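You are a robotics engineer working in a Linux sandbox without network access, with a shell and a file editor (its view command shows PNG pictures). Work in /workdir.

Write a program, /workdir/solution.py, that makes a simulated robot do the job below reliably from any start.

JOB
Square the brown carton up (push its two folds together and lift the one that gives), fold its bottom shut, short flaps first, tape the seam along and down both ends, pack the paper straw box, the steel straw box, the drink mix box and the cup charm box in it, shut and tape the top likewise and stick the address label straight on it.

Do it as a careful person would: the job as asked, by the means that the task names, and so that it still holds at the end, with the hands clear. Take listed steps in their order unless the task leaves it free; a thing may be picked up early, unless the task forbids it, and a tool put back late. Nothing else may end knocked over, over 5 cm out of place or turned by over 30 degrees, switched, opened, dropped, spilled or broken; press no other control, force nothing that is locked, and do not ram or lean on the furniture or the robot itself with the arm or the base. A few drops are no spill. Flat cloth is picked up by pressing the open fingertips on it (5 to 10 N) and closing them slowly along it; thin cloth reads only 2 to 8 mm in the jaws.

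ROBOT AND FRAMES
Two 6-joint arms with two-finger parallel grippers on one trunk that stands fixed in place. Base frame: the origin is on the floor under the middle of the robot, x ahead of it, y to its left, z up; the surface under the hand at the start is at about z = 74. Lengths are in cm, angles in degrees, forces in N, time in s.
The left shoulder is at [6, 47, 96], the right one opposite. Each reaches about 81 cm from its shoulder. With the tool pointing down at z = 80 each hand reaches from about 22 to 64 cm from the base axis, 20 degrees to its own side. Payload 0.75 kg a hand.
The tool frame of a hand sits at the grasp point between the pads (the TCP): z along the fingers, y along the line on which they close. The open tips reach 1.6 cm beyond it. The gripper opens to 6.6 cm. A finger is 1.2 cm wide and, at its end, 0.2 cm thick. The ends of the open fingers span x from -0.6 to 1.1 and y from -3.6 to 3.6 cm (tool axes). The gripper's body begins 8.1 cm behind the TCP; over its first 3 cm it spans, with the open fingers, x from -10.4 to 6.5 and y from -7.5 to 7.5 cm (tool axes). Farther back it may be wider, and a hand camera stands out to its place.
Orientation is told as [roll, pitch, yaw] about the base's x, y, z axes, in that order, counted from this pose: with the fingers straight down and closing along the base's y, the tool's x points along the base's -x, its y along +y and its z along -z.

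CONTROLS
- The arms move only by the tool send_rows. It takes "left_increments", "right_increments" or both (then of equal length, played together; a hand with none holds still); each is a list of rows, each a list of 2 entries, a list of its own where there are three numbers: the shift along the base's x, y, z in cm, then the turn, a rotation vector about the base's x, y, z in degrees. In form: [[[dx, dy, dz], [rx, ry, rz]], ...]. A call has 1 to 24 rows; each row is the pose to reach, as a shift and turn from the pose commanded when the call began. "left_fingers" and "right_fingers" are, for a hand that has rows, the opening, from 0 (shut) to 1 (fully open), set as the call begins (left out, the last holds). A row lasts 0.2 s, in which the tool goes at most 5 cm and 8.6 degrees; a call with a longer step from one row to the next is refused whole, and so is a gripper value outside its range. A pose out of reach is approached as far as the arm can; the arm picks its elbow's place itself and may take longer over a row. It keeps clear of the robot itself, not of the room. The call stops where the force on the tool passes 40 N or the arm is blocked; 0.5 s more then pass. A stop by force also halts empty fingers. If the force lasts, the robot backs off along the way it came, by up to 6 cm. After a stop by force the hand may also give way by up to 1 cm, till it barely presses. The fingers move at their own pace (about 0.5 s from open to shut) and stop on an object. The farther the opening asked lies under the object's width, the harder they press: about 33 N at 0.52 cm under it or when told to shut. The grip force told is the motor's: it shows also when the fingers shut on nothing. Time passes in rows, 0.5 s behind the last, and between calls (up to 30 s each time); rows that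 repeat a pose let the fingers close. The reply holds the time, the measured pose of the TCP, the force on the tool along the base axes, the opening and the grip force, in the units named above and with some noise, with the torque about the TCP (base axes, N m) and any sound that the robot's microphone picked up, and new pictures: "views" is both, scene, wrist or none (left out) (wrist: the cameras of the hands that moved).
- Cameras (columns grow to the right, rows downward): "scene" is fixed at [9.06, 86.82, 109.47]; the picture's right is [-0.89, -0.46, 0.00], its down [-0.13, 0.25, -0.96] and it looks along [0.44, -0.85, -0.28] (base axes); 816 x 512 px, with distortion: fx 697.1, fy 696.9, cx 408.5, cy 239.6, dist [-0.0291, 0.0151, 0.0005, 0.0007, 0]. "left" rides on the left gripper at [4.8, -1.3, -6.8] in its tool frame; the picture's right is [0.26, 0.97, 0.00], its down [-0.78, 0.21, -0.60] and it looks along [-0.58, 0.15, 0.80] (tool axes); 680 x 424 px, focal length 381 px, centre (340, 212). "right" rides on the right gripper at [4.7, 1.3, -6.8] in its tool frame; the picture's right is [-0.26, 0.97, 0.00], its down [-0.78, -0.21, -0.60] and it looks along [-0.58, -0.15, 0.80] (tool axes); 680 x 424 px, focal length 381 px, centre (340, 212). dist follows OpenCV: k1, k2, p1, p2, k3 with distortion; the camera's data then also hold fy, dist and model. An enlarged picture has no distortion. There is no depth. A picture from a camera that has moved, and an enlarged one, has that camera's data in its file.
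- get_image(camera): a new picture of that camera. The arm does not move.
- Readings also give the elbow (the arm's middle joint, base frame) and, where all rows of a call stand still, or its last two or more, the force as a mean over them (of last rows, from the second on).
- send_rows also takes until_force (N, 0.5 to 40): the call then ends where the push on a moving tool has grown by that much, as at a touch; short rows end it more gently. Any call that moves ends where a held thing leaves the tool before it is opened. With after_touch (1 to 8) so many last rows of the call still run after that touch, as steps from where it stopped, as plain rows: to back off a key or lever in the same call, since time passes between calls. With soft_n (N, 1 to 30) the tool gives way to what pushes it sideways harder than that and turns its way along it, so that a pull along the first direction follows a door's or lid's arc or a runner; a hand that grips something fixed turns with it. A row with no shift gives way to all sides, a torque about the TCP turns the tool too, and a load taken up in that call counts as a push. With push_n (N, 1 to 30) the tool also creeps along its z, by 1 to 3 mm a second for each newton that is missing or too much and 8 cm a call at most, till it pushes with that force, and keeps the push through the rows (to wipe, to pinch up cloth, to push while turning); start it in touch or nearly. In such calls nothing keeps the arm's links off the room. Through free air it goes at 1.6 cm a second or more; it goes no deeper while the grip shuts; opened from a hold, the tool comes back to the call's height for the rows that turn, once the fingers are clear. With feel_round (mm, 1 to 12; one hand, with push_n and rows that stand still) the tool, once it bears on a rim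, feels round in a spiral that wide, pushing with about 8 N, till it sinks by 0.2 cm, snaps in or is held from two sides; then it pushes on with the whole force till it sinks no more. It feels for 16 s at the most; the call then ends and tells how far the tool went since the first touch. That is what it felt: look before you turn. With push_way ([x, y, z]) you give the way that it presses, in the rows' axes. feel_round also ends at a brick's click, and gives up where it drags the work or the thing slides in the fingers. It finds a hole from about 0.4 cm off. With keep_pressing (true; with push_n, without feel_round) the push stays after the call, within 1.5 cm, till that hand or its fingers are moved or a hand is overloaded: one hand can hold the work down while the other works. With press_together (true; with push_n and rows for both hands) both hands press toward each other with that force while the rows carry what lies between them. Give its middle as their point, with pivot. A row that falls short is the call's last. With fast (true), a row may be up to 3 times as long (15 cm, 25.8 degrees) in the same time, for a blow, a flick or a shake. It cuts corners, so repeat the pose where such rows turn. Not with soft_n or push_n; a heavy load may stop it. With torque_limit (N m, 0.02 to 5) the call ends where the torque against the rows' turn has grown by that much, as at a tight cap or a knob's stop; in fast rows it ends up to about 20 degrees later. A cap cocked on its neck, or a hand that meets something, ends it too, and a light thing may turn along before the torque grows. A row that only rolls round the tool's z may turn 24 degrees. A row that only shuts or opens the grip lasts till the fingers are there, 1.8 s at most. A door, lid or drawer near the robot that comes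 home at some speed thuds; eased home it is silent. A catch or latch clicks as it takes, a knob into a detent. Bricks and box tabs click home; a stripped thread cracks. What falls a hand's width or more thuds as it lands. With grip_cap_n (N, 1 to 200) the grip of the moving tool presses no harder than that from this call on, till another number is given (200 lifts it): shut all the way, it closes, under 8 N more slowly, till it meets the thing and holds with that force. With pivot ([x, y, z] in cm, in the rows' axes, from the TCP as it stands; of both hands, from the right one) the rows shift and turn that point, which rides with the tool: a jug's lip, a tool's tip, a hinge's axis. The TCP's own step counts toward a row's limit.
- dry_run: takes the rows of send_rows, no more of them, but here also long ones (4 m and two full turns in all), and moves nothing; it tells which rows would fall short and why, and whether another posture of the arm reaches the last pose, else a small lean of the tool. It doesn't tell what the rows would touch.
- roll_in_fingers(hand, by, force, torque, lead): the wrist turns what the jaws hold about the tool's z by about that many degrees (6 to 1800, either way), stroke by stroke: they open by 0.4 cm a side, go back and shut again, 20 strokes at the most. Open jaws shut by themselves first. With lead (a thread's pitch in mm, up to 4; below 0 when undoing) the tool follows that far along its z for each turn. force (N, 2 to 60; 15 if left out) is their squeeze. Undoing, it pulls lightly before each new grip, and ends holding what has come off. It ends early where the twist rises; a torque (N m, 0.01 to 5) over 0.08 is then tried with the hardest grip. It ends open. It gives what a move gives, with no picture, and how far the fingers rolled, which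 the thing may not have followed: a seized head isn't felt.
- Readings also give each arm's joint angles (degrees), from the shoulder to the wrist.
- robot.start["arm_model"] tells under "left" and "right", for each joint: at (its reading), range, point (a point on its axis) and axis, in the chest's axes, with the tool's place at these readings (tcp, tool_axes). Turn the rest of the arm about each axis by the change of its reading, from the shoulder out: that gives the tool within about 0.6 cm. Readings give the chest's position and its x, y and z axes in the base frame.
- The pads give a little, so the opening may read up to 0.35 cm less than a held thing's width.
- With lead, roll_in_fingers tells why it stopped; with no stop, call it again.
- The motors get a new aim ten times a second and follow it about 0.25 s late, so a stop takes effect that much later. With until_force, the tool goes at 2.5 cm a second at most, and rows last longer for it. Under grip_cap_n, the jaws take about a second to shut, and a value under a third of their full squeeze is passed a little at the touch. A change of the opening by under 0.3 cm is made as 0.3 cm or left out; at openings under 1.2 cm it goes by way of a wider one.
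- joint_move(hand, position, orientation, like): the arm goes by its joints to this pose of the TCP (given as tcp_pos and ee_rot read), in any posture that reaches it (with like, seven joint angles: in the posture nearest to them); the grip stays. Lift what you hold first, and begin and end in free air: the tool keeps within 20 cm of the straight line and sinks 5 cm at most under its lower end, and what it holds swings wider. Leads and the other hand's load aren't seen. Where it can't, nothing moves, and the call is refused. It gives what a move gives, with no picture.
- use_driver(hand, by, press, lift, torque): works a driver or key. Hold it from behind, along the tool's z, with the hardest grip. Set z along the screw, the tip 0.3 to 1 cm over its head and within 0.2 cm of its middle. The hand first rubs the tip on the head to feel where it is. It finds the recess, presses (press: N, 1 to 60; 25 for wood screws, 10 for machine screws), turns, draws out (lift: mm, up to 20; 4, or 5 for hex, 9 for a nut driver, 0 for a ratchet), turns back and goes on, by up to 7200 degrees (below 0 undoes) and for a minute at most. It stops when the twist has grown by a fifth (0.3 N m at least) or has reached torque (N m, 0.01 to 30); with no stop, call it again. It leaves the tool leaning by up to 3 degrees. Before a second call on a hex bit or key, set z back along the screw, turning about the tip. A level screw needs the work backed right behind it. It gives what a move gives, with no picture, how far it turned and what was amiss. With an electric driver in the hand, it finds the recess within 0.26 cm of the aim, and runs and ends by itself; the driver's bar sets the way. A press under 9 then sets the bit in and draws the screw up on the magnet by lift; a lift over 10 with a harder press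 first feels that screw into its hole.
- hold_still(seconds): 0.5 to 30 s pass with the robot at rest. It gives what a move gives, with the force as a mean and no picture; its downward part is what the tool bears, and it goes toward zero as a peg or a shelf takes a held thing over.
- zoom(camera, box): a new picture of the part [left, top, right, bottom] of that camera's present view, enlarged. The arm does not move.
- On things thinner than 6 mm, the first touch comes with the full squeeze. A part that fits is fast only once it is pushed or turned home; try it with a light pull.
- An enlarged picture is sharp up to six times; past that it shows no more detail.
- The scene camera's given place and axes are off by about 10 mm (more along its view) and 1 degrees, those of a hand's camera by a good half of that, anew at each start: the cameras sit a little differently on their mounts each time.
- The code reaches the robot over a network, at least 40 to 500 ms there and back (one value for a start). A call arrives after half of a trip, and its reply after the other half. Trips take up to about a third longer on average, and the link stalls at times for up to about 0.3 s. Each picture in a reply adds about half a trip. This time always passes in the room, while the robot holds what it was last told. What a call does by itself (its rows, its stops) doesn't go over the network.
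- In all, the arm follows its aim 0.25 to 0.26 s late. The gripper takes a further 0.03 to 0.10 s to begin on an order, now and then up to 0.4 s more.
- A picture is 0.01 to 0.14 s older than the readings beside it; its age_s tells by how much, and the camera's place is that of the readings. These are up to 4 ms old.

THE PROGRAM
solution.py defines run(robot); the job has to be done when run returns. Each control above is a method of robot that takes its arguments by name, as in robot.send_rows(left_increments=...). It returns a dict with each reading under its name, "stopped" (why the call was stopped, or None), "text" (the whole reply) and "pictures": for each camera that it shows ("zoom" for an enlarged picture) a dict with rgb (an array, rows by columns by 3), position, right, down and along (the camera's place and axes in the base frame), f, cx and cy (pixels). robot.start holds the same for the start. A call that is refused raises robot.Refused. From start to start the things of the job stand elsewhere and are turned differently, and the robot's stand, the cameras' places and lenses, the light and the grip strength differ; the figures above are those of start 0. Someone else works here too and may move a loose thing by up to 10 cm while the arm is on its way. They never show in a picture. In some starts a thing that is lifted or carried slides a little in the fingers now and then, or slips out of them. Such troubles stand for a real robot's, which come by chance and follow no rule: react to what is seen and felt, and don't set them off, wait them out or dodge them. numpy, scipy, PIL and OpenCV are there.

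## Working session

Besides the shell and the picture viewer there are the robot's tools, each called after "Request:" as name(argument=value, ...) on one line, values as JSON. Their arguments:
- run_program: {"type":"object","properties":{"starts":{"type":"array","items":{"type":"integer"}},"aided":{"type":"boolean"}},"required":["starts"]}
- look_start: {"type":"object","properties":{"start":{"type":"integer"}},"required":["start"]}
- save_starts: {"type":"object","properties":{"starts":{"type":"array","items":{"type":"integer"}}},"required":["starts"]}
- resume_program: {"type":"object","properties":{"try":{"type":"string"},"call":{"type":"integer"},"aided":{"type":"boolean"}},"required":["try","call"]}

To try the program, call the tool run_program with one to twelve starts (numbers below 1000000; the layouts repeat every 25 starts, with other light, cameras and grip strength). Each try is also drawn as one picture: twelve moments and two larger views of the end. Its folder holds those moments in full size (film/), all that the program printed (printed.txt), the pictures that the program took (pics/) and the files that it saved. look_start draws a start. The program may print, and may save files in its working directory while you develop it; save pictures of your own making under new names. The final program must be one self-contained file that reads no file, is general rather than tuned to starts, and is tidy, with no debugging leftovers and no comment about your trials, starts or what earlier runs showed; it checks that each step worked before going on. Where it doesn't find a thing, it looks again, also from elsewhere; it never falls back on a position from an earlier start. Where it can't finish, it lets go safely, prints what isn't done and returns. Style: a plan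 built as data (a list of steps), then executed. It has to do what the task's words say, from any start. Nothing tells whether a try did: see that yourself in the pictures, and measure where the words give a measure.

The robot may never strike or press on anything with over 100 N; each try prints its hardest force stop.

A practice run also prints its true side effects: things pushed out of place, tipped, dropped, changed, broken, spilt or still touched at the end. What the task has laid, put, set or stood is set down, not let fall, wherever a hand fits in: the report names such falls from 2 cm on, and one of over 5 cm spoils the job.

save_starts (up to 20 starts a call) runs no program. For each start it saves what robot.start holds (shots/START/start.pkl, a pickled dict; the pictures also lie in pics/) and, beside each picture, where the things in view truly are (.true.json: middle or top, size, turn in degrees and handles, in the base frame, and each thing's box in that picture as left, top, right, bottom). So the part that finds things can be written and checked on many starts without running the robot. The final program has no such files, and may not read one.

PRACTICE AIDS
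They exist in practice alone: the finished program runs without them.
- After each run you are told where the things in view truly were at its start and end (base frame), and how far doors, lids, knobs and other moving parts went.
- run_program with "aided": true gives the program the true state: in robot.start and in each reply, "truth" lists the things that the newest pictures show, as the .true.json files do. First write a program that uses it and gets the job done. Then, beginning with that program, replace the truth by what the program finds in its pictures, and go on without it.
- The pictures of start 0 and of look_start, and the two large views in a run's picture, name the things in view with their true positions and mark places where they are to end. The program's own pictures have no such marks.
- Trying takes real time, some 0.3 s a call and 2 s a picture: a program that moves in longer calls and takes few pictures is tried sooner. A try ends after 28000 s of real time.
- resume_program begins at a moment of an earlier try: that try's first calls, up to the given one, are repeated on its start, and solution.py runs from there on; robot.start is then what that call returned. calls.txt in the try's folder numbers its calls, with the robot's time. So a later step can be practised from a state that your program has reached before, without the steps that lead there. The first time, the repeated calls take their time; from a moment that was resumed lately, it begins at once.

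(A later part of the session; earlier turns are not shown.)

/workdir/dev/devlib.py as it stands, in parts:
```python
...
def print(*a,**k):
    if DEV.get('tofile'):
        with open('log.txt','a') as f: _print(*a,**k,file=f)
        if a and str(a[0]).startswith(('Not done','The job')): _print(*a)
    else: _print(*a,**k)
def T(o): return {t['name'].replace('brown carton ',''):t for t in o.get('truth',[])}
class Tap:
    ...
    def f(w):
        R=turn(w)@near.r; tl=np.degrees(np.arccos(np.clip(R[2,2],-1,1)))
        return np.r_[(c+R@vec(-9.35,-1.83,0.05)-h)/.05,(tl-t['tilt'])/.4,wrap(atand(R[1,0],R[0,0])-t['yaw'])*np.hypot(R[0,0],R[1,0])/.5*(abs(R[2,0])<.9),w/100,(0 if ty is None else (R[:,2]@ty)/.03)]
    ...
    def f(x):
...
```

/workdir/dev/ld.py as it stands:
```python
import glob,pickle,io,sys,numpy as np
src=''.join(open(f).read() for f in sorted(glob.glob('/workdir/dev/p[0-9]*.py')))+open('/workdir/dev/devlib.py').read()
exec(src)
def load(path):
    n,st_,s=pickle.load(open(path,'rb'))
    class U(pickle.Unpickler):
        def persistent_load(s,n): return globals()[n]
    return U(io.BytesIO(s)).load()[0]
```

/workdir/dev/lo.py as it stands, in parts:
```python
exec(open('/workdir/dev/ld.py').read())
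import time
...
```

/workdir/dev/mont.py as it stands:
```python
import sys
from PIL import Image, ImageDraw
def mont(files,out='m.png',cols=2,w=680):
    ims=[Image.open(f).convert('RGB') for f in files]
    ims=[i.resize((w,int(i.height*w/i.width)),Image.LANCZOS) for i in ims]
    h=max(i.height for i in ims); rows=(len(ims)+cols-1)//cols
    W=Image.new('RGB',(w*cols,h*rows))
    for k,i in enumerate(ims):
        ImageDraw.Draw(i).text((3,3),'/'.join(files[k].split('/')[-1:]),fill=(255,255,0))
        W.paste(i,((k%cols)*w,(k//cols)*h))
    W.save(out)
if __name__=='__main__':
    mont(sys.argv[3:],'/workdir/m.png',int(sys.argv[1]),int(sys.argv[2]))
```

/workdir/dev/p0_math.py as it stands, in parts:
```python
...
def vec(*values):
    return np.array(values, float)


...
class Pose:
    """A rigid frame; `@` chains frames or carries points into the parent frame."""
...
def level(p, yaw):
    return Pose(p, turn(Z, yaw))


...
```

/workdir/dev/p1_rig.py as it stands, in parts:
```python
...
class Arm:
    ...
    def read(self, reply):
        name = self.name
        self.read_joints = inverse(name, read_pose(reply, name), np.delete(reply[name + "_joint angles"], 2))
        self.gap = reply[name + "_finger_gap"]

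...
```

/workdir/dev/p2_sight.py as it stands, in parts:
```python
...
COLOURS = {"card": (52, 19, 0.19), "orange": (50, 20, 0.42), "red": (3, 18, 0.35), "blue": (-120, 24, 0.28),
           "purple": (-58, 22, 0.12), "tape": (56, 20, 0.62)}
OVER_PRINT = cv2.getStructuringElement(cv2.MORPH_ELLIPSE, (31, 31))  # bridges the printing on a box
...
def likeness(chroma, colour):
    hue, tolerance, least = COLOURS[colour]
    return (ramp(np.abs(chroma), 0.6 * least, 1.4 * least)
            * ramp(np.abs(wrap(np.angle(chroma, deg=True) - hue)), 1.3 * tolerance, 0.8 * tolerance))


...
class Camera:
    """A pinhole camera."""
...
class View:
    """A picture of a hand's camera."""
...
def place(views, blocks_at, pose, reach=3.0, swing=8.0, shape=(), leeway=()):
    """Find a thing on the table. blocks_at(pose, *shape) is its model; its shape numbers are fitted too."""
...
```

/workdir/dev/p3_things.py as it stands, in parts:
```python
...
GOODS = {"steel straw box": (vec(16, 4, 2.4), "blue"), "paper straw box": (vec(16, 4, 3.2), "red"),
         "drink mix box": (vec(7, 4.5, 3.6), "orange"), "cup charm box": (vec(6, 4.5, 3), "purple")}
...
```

```bash
cd /workdir; cut -c1-200 runs/109_start206/log.txt | head -40; echo ......; cut -c1-200 runs/109_start219/log.txt | head -50
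```

```text
find the things
== calibrate #0 cpu=1
flat carton #4 sup=0.67 p=[47.3  1.5 74. ] yaw=10.6
cal #44 sup=0.95
  L[-0.1  0.2  0.5  0.3  0.3  0.2 -0.1 -0.1  0.1 -0.7  0.1 -0.1] R[-0.4  0.5 -1.2  0.   0.5  0.4 -0.1  0.1 -0.5  1.7 -0.9 -1.4]
  doubt [0.08 0.08 0.09 0.07 0.1  0.07 0.02 0.04] [0.08 0.09 0.09 0.07 0.08 0.06 0.03 0.03]
== survey #44 cpu=6
label #46 sup=0.86 p=[ 54.8 -21.4  81.5] yaw=0.1  err=[0.4 0.6 0. ] 0.1
tape gun #48 sup=0.79 p=[ 45.4 -39.1  76.9] yaw=4.6  err=[0.5 0.4 0. ] -0.4
steel straw box #51 sup=0.93 p=[44.9 43.2 75.6] yaw=-6.7  err=[-0.   0.4  0. ] 0.3
paper straw box #51 sup=0.59 p=[45.7 50.3 76. ] yaw=-7.2  err=[-0.1  0.3  0. ] -0.2
drink mix box #51 sup=0.01 p=[40.7 56.9 76.2] yaw=17.9  err=[-8.5 22.1  0. ] 24.9
cup charm box #51 sup=0.76 p=[38.8 36.4 75.9] yaw=-4.9  err=[-0.1  0.3  0. ] 2.1
drink mix box #53 sup=0.35 p=[49.3 35.2 76.2] yaw=-0.0  err=[0.1 0.4 0. ] 7.0
drink mix box #55 sup=0.48 p=[49.3 35.2 76.2] yaw=-6.9  err=[0.1 0.4 0. ] 0.1
drink mix box #57 sup=0.53 p=[49.1 35.3 76.2] yaw=-6.8  err=[-0.1  0.5  0. ] 0.2
  the drink mix box was not found
TROUBLE #57 the drink mix box was not found
  true p=[47.7  2.3 74.6] yaw=100 ez=0.00 o=2 
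== withdraw #58 cpu=8
== review #60 cpu=8
carton #64 sup=0.94 p=[47.8  2.5 74.6] yaw=100 ez=0.00 o=2  ERR=[ 0.2  0.3 -0. ][0. 0. 0.] o0 
== calibrate #64 cpu=8
flat carton #67 sup=0.96 p=[47.8  2.5 74. ] yaw=10.4
cal #110 sup=0.94
  L[-0.2  0.2  0.5  0.4  0.3  0.2 -0.1 -0.1  0.  -0.7  0.1  0. ] R[-0.4  0.5 -1.2  0.   0.4  0.3 -0.1  0.2 -0.6  1.7 -0.9 -1.5]
  doubt [0.07 0.07 0.06 0.07 0.07 0.05 0.03 0.03] [0.08 0.09 0.09 0.05 0.1  0.07 0.02 0.04]
== survey #110 cpu=14
label #112 sup=0.86 p=[ 54.8 -21.5  81.5] yaw=0.3  err=[0.4 0.5 0. ] 0.3
tape gun #114 sup=0.73 p=[ 45.4 -39.2  76.9] yaw=4.5  err=[0.5 0.3 0. ] -0.5
steel straw box #117 sup=0.93 p=[44.9 43.2 75.6] yaw=-6.6  err=[0.  0.4 0. ] 0.4
paper straw box #117 sup=0.62 p=[45.7 50.3 76. ] yaw=-7.1  err=[-0.1  0.3  0. ] -0.1
drink mix box #117 sup=0.00 p=[64.9 29.1 76.2] yaw=5.6  err=[15.7 -5.7  0. ] 12.6
cup charm box #117 sup=0.67 p=[38.9 36.4 75.9] yaw=-7.1  err=[0.  0.3 0. ] -0.1
drink mix box #119 sup=0.50 p=[49.4 35.4 76.2] yaw=-4.6  err=[0.2 0.6 0. ] 2.4
drink mix box #121 sup=0.47 p=[49.4 35.2 76.2] yaw=-6.7  err=[0.2 0.4 0. ] 0.3
drink mix box #123 sup=0.53 p=[49.2 35.3 76.2] yaw=-6.6  err=[-0.   0.5  0. ] 0.4
  the drink mix box was not found
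TROUBLE #123 the drink mix box was not found
  true p=[47.7  2.3 74.6] yaw=100 ez=0.00 o=2 
......
find the things
== calibrate #0 cpu=1
flat carton #3 sup=0.60 p=[ 39.6 -12.7  74. ] yaw=-15.4
cal #45 sup=0.94
  L[ 0.3 -0.1 -1.  -0.2  0.   0.   1.1  0.2 -0.4 -1.6 -2.2  0.1] R[-0.2 -0.5 -0.1 -0.3 -0.1  0.1 -1.4 -0.4  0.   3.1  0.5  5.2]
  doubt [0.08 0.07 0.1  0.05 0.1  0.09 0.03 0.04] [0.08 0.09 0.05 0.1  0.09 0.08 0.02 0.05]
== survey #45 cpu=6
label #47 sup=0.86 p=[ 51.7 -36.8  81.5] yaw=2.3  err=[-0.  -0.1  0. ] -0.7
tape gun #49 sup=0.69 p=[ 44.4 -54.2  76.9] yaw=-8.3  err=[-0.3 -0.1  0. ] -1.3
steel straw box #52 sup=0.86 p=[45.8 27.  75.6] yaw=8.3  err=[ 0.8 -0.2  0. ] 0.3
paper straw box #52 sup=0.90 p=[44.8 34.2 76. ] yaw=8.4  err=[ 0.9 -0.1  0. ] 0.4
drink mix box #52 sup=0.65 p=[52.1 20.4 76.2] yaw=9.4  err=[ 0.9 -0.2  0. ] 1.4
cup charm box #52 sup=0.65 p=[41.7 18.9 75.9] yaw=9.3  err=[ 0.8 -0.2  0. ] 1.3
square the carton up
== align #53 cpu=7
glance #57 sup=0.83 p=[ 41.  -12.9  74.6] yaw=75 ez=0.00 o=2  ERR=[ 0.3 -0.  -0.1][-0. -0. -0.] o-0 
   >> #59 right hand out of reach, approached as far as the arm can: row 3 (row 3: the arm would meet the robot's body; short by 1.1 cm and 0.0 degrees)
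   >> #60 right hand out of reach, approached as far as the arm can: row 1 (row 1: the arm would meet the robot's body; short by 0.6 cm and 0.0 degrees)
   >> #61 right hand out of reach, approached as far as the arm can: row 1 (row 1: the arm would meet the robot's body; short by 0.6 cm and 0.0 degrees)
   >> #62 right hand out of reach, approached as far as the arm can: row 1 (row 1: the arm would meet the robot's body; short by 1.1 cm and 0.0 degrees)
carton #70 sup=0.95 p=[ 41.  -13.   74.6] yaw=74 ez=0.00 o=2  ERR=[ 0.3 -0.1 -0. ][ 0.  0. -0.] o0 
glance #73 sup=0.86 p=[ 41.  -13.   74.6] yaw=75 ez=0.00 o=2  ERR=[ 0.3 -0.  -0. ][-0. -0. -0.] o-0 
   >> #78 right hand out of reach, approached as far as the arm can: row 2 (row 2: the arm would meet the robot's body; short by 0.6 cm and 0.0 degrees)
   >> #79 right hand out of reach, approached as far as the arm can: row 1 (row 1: the arm would meet the robot's body; short by 3.3 cm and 3.0 degrees)
carton #86 sup=0.92 p=[ 41.  -13.   74.6] yaw=75 ez=0.00 o=2  ERR=[ 0.3 -0.1  0. ][ 0.  0. -0.] o0 
glance #89 sup=0.91 p=[ 41.  -13.   74.6] yaw=75 ez=0.00 o=2  ERR=[ 0.3 -0.1 -0. ][-0. -0. -0.] o-0 
carton #102 sup=0.90 p=[ 40.9 -13.3  74.7] yaw=76 ez=0.00 o=2  ERR=[ 0.2 -0.1  0. ][ 0.  0. -1.] o0 
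  the flat carton does not slide into place
TROUBLE #102 the flat carton does not slide into place
  true p=[ 40.6 -13.2  74.6] yaw=76 ez=0.00 o=2 
== withdraw #103 cpu=10
== review #105 cpu=10
carton #109 sup=0.91 p=[ 40.8 -13.4  74.7] yaw=76 ez=0.00 o=3  ERR=[ 0.2 -0.1  0. ][-0. -0. -0.] o1 
== align #109 cpu=11
glance #112 sup=0.87 p=[ 40.9 -13.3  74.6] yaw=76 ez=0.00 o=2  ERR=[ 0.3 -0.1 -0. ][-0. -0. -0.] o-0 
carton #125 sup=0.91 p=[ 40.9 -13.9  74.7] yaw=77 ez=0.00 o=3  ERR=[ 0.3 -0.1  0. ][ 0.  0. -1.] o1 
glance #128 sup=0.87 p=[ 40.9 -13.9  74.6] yaw=77 ez=0.00 o=2  ERR=[ 0.3 -0.1 -0. ][-0. -0. -0.] o-0 
carton #141 sup=0.92 p=[ 40.6 -14.2  74.7] yaw=77 ez=0.00 o=3  ERR=[ 0.3 -0.1  0. ][ 0.  0. -1.] o1 
glance #144 sup=0.91 p=[ 40.6 -14.1  74.6] yaw=78 ez=0.00 o=2  ERR=[ 0.2 -0.1 -0. ][-0. -0. -0.] o0 
carton #157 sup=0.92 p=[ 40.3 -14.5  74.7] yaw=78 ez=0.00 o=3  ERR=[ 0.2 -0.1  0. ][ 0.  0. -1.] o1 
  the flat carton does not slide into place
TROUBLE #157 the flat carton does not slide into place
  true p=[ 40.  -14.4  74.6] yaw=79 ez=0.00 o=2 
== withdraw #158 cpu=16
== review #160 cpu=16
carton #164 sup=0.91 p=[ 40.2 -14.5  74.7] yaw=78 ez=0.00 o=3  ERR=[ 0.2 -0.1  0.1][-0. -0. -0.] o1 
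== align #164 cpu=17
glance #167 sup=0.83 p=[ 40.3 -14.5  74.6] yaw=79 ez=0.00 o=2  ERR=[ 0.2 -0.  -0. ][-0. -0. -0.] o-0 
carton #180 sup=0.91 p=[ 40.1 -14.7  74.7] yaw=79 ez=0.00 o=3  ERR=[ 0.3 -0.1  0. ][ 0.  0. -0.] o1 
glance #183 sup=0.90 p=[ 40.1 -14.7  74.6] yaw=79 ez=0.00 o=2  ERR=[ 0.2 -0.1 -0. ][-0. -0. -0.] o0 
```

```bash
cd /workdir; python3 dev/mont.py 2 690 runs/109_start206/v005[1357]_*drink.jpg
```

```text
(no output)
```

View /workdir/m.png

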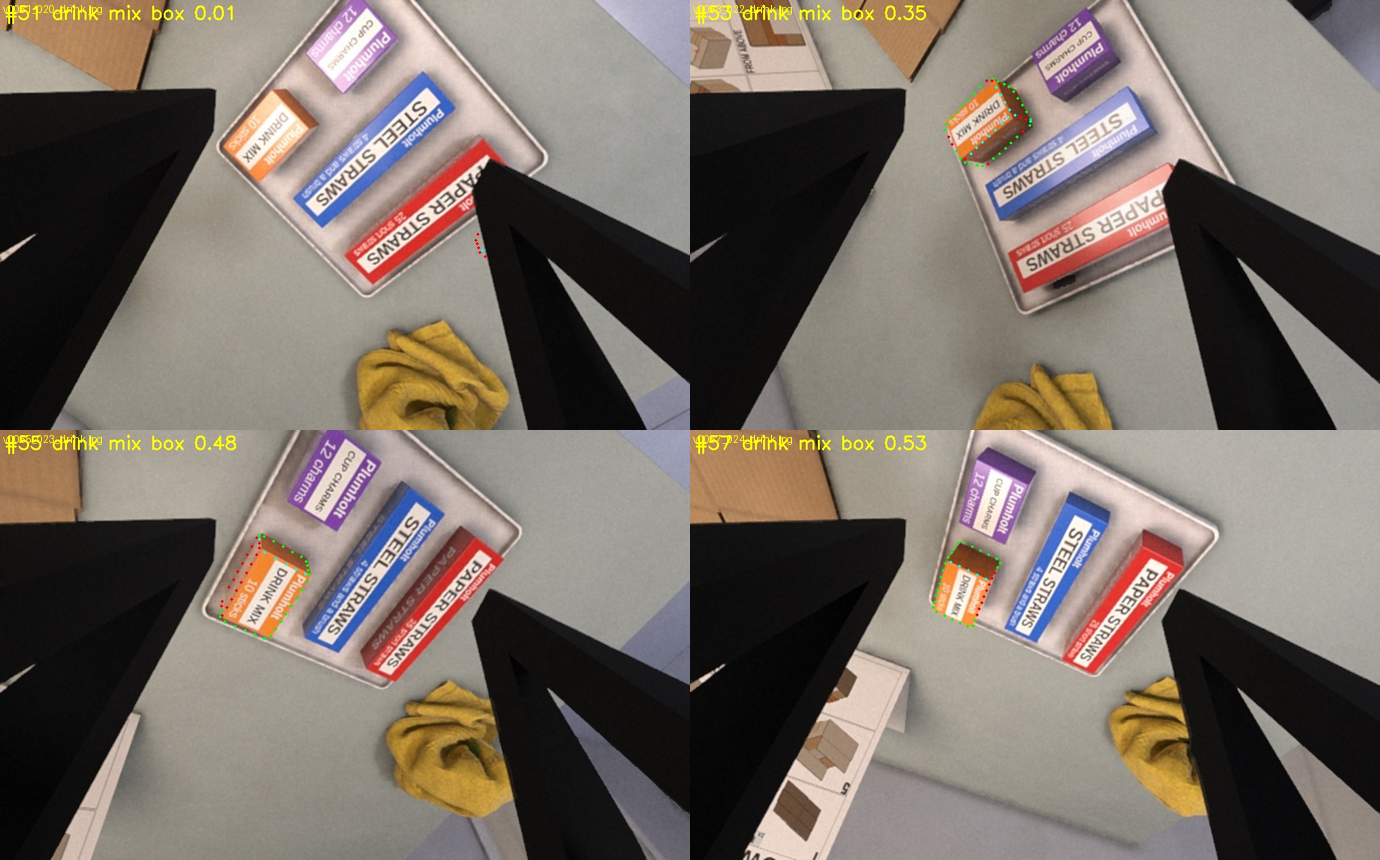

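```bash
cd /workdir; for d in runs/109*; do echo -n "$d: "; awk '/^==/{s=$2} s=="check_packed" && /sup=/{split($0,a,"sup="); printf "%s:%s ", substr($1,1,2), substr(a[2],1,4)} END{print ""}' $d/log.txt; done; sed -n 1,200p runs/109_start219/trace.txt | awk '$1>=53 && $1<=102' | cut -c1-170
```

```text
runs/109_start204: pa:0.02 pa:0.01 pa:0.01 pa:0.93 st:0.75 dr:0.37 cu:0.53 
runs/109_start206: 
runs/109_start214: pa:0.93 st:0.71 dr:0.25 dr:0.51 cu:0.62 
runs/109_start215: pa:0.57 st:0.74 dr:0.42 cu:0.54 
runs/109_start217: pa:0.73 st:0.74 dr:0.15 dr:0.26 dr:0.44 cu:0.67 
runs/109_start218: pa:0.85 st:0.70 dr:0.32 cu:0.59 
runs/109_start219: 
runs/109_start220: pa:0.67 st:0.70 dr:0.32 cu:0.64 
runs/109_start221: pa:0.62 st:0.08 st:0.07 st:0.05 st:0.71 dr:0.29 dr:0.32 cu:0.56 
runs/109_start222: pa:0.93 st:0.09 st:0.03 st:0.07 st:0.71 dr:0.12 dr:0.17 dr:0.11 dr:0.00 dr:0.11 dr:0.00 dr:0.36 cu:0.77 
runs/109_start223: pa:0.93 st:0.71 dr:0.31 cu:0.84 
runs/109_start224: pa:0.87 st:0.68 dr:0.15 dr:0.17 dr:0.45 cu:0.76 
53 send travel:375 survey:979 | [ 28.9  46.  108. ] F[ 6 -3  3] g6.6 | [ 30.1 -46.5 107.7] F[4 0 3] g6.6
54 send travel:375 approach:1060 | [37.7  8.9 88.5] F[-7 10 -1] g6.6 | [ 27.7 -29.1  88.2] F[2 2 4] g6.6
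55 send travel:375 approach:1060 | [37.7  8.9 88.5] F[-8  8  1] g6.6 | [ 27.7 -29.1  88.2] F[1 0 3] g6.6
58 send approach:1068 align:1097 | [37.8  8.8 88.5] F[-3  3  1] g5.3 | [ 27.7 -29.1  88.2] F[0 1 2] g0.0
59 send align:1099 works:1936 | [37.8  9.  77.5] F[ 1 -1  2] g5.3 | [ 27.2 -28.8  78.3] F[1 2 4] g0.0
60 send settle:410 align:1100 | [37.8  8.9 77.4] F[-7  9  3] g5.3 | [ 27.2 -28.8  78.2] F[1 2 4] g0.0
61 send settle:410 align:1100 | [38.   8.9 77.5] F[ 1  0 -1] g5.3 | [ 27.2 -28.8  78.2] F[1 2 4] g0.0
62 send align:1101 works:1936 | [38.   8.8 76.6] F[-1  1  3] g5.3 | [ 27.2 -28.8  78.2] F[0 1 5] g0.0
63 send align:1102 works:1936 | [37.5  6.4 77. ] F[-6  7  3] g5.3 | [ 28.1 -26.1  78.4] F[-3 -5  3] g0.0
64 send align:1103 works:1936 | [31.  10.4 77. ] F[ 6 -8 -6] g5.3 | [ 30.2 -23.6  78.4] F[-5 -4  2] g0.0
65 send align:1104 works:1936 | [30.8 12.4 77.6] F[ 6 -8 -6] g5.3 | [ 30.2 -26.   79.4] F[ 3  6 -6] g0.0
66 send align:1105 works:1936 | [30.6 12.8 89.6] F[-1 -1 -6] g5.3 | [ 31.8 -26.6  91.7] F[-1  1 -5] g0.0
67 send travel:375 look:869 | [ 25.  13. 107.] F[ 1  0 -4] g6.6 | [ 31.9 -26.6  91.8] F[ 0  2 -6] g0.0
69 send travel:375 look:869 | [ 25.   13.  107.1] F[ 2 -3 -2] g6.6 | [ 25.7 -26.7 110.7] F[ 1  0 -5] g6.6
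71 send travel:375 approach:1060 | [38.   8.9 89.4] F[-8  8 -1] g6.6 | [ 28.2 -29.   92.6] F[0 1 4] g6.6
74 send approach:1068 align:1097 | [38.   8.8 89.5] F[-8  7  0] g5.3 | [ 28.2 -29.   92.4] F[-1  0  3] g0.0
75 send align:1099 works:1936 | [38.   9.  78.3] F[-1  0  2] g5.3 | [ 27.9 -29.   81.2] F[0 2 5] g0.0
76 send settle:410 align:1100 | [38.   9.1 77.6] F[-5  7  2] g5.3 | [ 27.2 -29.5  80.2] F[0 2 4] g0.0
77 send settle:410 align:1100 | [38.1  8.9 77.6] F[-4  4  2] g5.3 | [ 27.  -29.3  79.5] F[-2 -2  3] g0.0
78 send align:1101 works:1936 | [38.2  8.8 75.8] F[1 0 4] g5.3 | [ 26.9 -29.2  78.2] F[0 0 5] g0.0
79 send align:1102 works:1936 | [37.8  7.6 75.9] F[-7  8  3] g5.3 | [ 26.9 -29.2  78.2] F[-1  1  5] g0.0
80 send align:1103 works:1936 | [31.2 11.5 76.1] F[ 8 -7 -5] g5.3 | [ 29. -27.  78.] F[-4 -4  2] g0.0
81 send align:1104 works:1936 | [30.8 13.5 76.7] F[ 4 -8 -5] g5.3 | [ 29.  -29.4  79.1] F[ 3  5 -6] g0.0
82 send align:1105 works:1936 | [30.8 13.5 88.7] F[ 0 -1 -5] g5.3 | [ 30.8 -29.7  91.2] F[-1  1 -5] g0.0
83 send travel:375 look:869 | [ 25.3  14.1 106.8] F[ 2  0 -5] g6.6 | [ 30.8 -29.6  91.3] F[ 0  1 -5] g0.0
85 send travel:375 look:869 | [ 25.3  14.1 106.9] F[ 2 -1 -3] g6.6 | [ 24.8 -29.7 111.4] F[ 2  0 -5] g6.6
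87 send travel:375 approach:1060 | [38.4 10.1 89.4] F[-9  8  0] g6.6 | [ 27.4 -32.2  92.7] F[-2 -2  1] g6.6
90 send approach:1068 align:1097 | [38.5 10.  89.4] F[-8  9  0] g5.3 | [ 27.4 -32.2  92.6] F[2 2 2] g0.0
91 send align:1099 works:1936 | [38.6 10.1 78.1] F[0 0 3] g5.3 | [ 27.1 -32.   81.5] F[2 0 4] g0.0
92 send settle:410 align:1100 | [38.1  9.2 77.8] F[-6  9  3] g5.3 | [ 27.3 -30.   81.2] F[-3 -5  4] g0.0
93 send settle:410 align:1100 | [38.1  9.  77.7] F[-6  8  3] g5.3 | [ 27.4 -29.3  80.6] F[-3 -4  3] g0.0
94 send align:1101 works:1936 | [38.2  8.9 75.7] F[0 1 4] g5.3 | [ 27.4 -29.   78.7] F[1 0 4] g0.0
95 send align:1102 works:1936 | [37.3  6.8 75.9] F[-8 10  3] g5.3 | [ 27.8 -26.8  78.7] F[-4 -6  3] g0.0
96 send align:1103 works:1936 | [30.8 10.7 76.1] F[ 7 -7 -5] g5.3 | [ 29.9 -24.2  78.9] F[-5 -4  2] g0.0
97 send align:1104 works:1936 | [30.4 12.7 76.7] F[ 5 -8 -6] g5.3 | [ 30.  -26.7  79.9] F[ 4  5 -6] g0.0
98 send align:1105 works:1936 | [30.3 12.7 88.7] F[ 0 -1 -5] g5.3 | [ 31.6 -27.3  92.8] F[-1  1 -5] g0.0
99 send travel:375 look:869 | [ 25.4  14.2 106.9] F[ 1  0 -5] g6.6 | [ 31.7 -27.2  93. ] F[ 1  2 -3] g0.0
101 send travel:375 look:869 | [ 25.4  14.2 107. ] F[ 1 -1 -4] g6.6 | [ 24.9 -29.5 111.1] F[ 1  0 -6] g6.55
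```

```bash
cd /workdir; for s in 217 224 222; do awk -v s=$s '/^==/{st=$2} st=="check_packed" && /^drink.*sup=/{n=substr($4,2); printf "runs/109_start%s/v%04d_drink.pkl\n", s, n}' runs/109_start$s/log.txt; done > /tmp/l; cat /tmp/l | tr '\n' ' '; python3 dev/mont.py 3 460 $(for f in $(head -9 /tmp/l); do ls ${f%_drink.pkl}_*_drink.jpg; done)
```

```text
runs/109_start217/v0450_drink.pkl runs/109_start217/v0452_drink.pkl runs/109_start217/v0454_drink.pkl runs/109_start224/v0445_drink.pkl runs/109_start224/v0447_drink.pkl runs/109_start224/v0449_drink.pkl runs/109_start222/v0461_drink.pkl runs/109_start222/v0463_drink.pkl runs/109_start222/v0465_drink.pkl runs/109_start222/v0499_drink.pkl runs/109_start222/v0501_drink.pkl runs/109_start222/v0503_drink.pkl runs/109_start222/v0525_drink.pkl 
```

View /workdir/m.png

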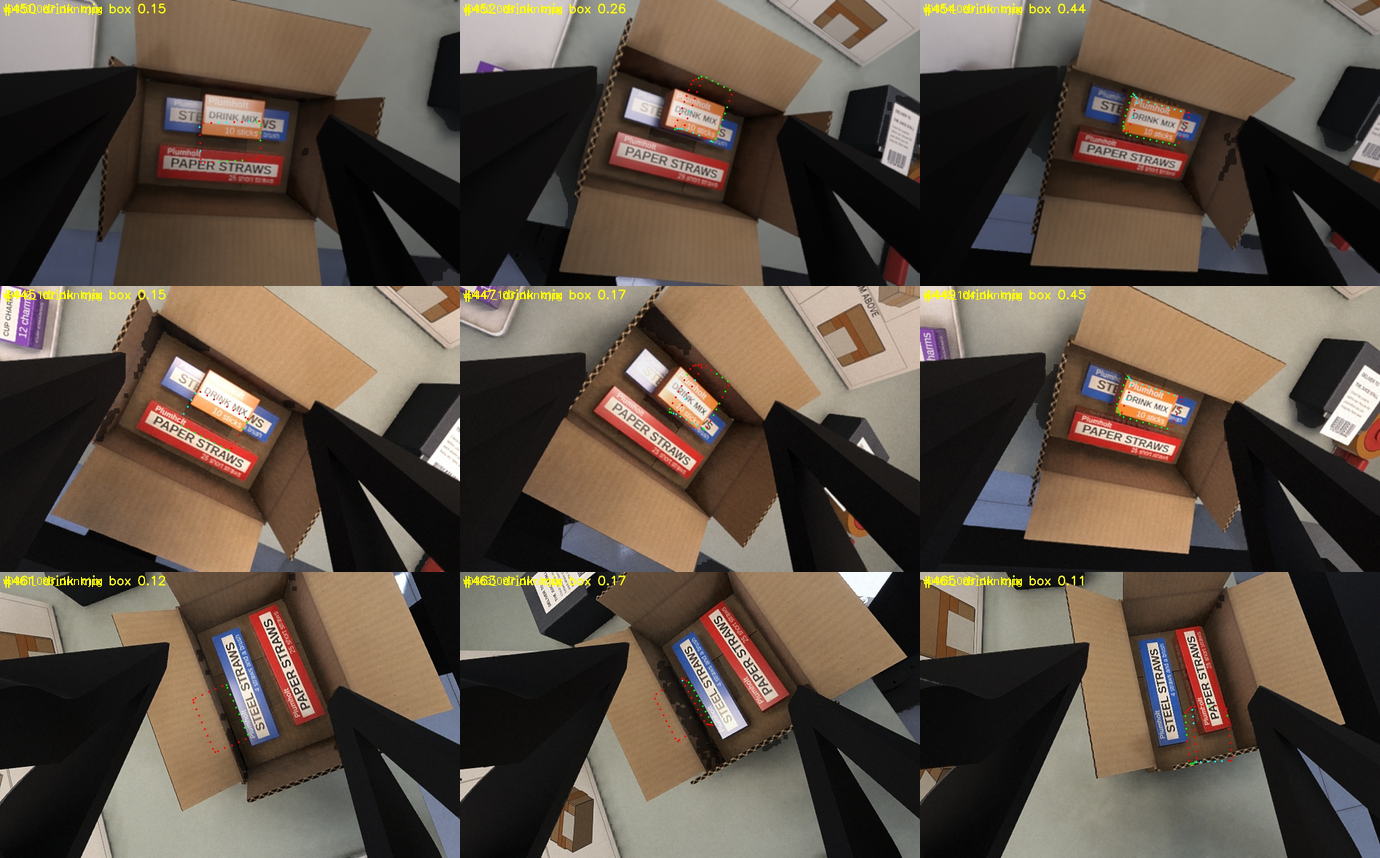

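```bash
cd /workdir; cat > dev/or.py <<'E'
exec(open('/workdir/dev/ld.py').read())
import glob
def views_of(f):
    vs,tr,seen=pickle.load(open(f,'rb'))
    return [View(cv2.imdecode(b,1),Camera(Pose(p,r),381,vec(339.5,211.5)),w) for b,p,r,w in vs],tr,seen
name='drink mix box'; B=partial(goods_blocks,name,GOODS[name][0])
def variant(v,k,least):
    red=np.log(cv2.GaussianBlur(v.rgb[...,0].astype(np.float32),(0,0),1.0)+8)
    glow=red-np.percentile(red,85)
    ch=v.chroma*np.maximum(np.abs(v.chroma)+k*glow*np.minimum(1,np.abs(v.chroma)/.15),0)/(np.abs(v.chroma)+1e-6)
    old=COLOURS['orange']; COLOURS['orange']=(old[0],old[1],least)
    share=likeness(ch,'orange'); COLOURS['orange']=old
    solid=cv2.morphologyEx(share*v.clear,cv2.MORPH_OPEN,np.ones((3,3)))
    v.shares['orange']=np.maximum(share,cv2.morphologyEx(solid,cv2.MORPH_CLOSE,OVER_PRINT))
V=[(0,.42),(.5,.36),(.7,.33),(1,.3)]
res={}
for d in sorted(glob.glob('runs/109*')+glob.glob('runs/108*')+glob.glob('runs/104*')):
    st=None; seen_s=0
    for l in open(d+'/log.txt'):
        if l.startswith('=='): st=l.split()[1]
        if l.startswith('drink') and 'sup=' in l and 'up=[' not in l.replace('sup=',''):
            n=int(l.split()[3][1:]); vs,tr,seen=views_of(f'{d}/v{n:04d}_drink.pkl'); t=tr[name]
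            if st=='survey':
                seen_s+=1
                if seen_s>4: continue
            c=np.array(t['centre']); kind='tray' if st=='survey' else 'in' if c[1]<15 else 'absent'
            if kind=='absent': f=[float(x) for x in l.split('p=[')[1].split(']')[0].split()]; near=level((tr['steel straw box']['centre'][0],tr['steel straw box']['centre'][1],f[2]),-90)
            else: near=level(c+vec(.6,-.5,0)*(5 if kind=='tray' else 1),t['yaw']+4)
            row=[]
            for k,least in V:
                variant(vs[0],k,least)
                P,_,s=place(vs,B,near,*((18,36) if kind=='tray' else (3,8) if kind=='in' else (7,90)))
                row.append(s*(1 if kind=='absent' or np.linalg.norm(P.p-c)<1.5 else -1))
            res.setdefault(kind,[]).append(row)
for k,r in res.items():
    r=np.array(r); print(k,len(r)); print(np.sort(r,axis=0).T[:, :14] if k!='absent' else np.sort(r,axis=0).T)
    print(' median',np.median(r,axis=0))
E
time python3 dev/or.py
```

```text
tray 51
[[-0.76 -0.33 -0.02 -0.02 -0.01 -0.01 -0.01 -0.   -0.    0.25  0.28  0.34  0.38  0.39]
 [-0.67 -0.28 -0.04  0.18  0.31  0.32  0.35  0.39  0.4   0.42  0.42  0.42  0.43  0.43]
 [-0.64 -0.41 -0.2  -0.16  0.3   0.3   0.34  0.36  0.37  0.39  0.4   0.41  0.43  0.43]
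 [-0.65 -0.43 -0.37 -0.32 -0.22 -0.16  0.29  0.36  0.37  0.37  0.38  0.42  0.42  0.43]]
 median [0.52 0.51 0.51 0.55]
in 35
[[-0.39 -0.36 -0.35 -0.34 -0.31 -0.3  -0.3  -0.18 -0.15 -0.15 -0.15 -0.14 -0.14 -0.14]
 [-0.48  0.39  0.41  0.44  0.44  0.45  0.47  0.47  0.49  0.49  0.5   0.51  0.51  0.51]
 [-0.47  0.44  0.45  0.45  0.45  0.46  0.47  0.48  0.48  0.5   0.51  0.51  0.52  0.53]
 [-0.47  0.44  0.44  0.45  0.45  0.47  0.48  0.48  0.48  0.49  0.49  0.49  0.51  0.53]]
 median [0.24 0.54 0.61 0.72]
absent 9
[[0.   0.01 0.01 0.01 0.02 0.02 0.06 0.08 0.09]
 [0.   0.   0.01 0.03 0.04 0.05 0.07 0.1  0.18]
 [0.   0.01 0.03 0.03 0.03 0.05 0.21 0.24 0.26]
 [0.03 0.04 0.05 0.06 0.14 0.15 0.24 0.24 0.26]]
 median [0.02 0.04 0.03 0.14]
real	0m53.918s
user	1m12.655s
sys	0m7.054s
```

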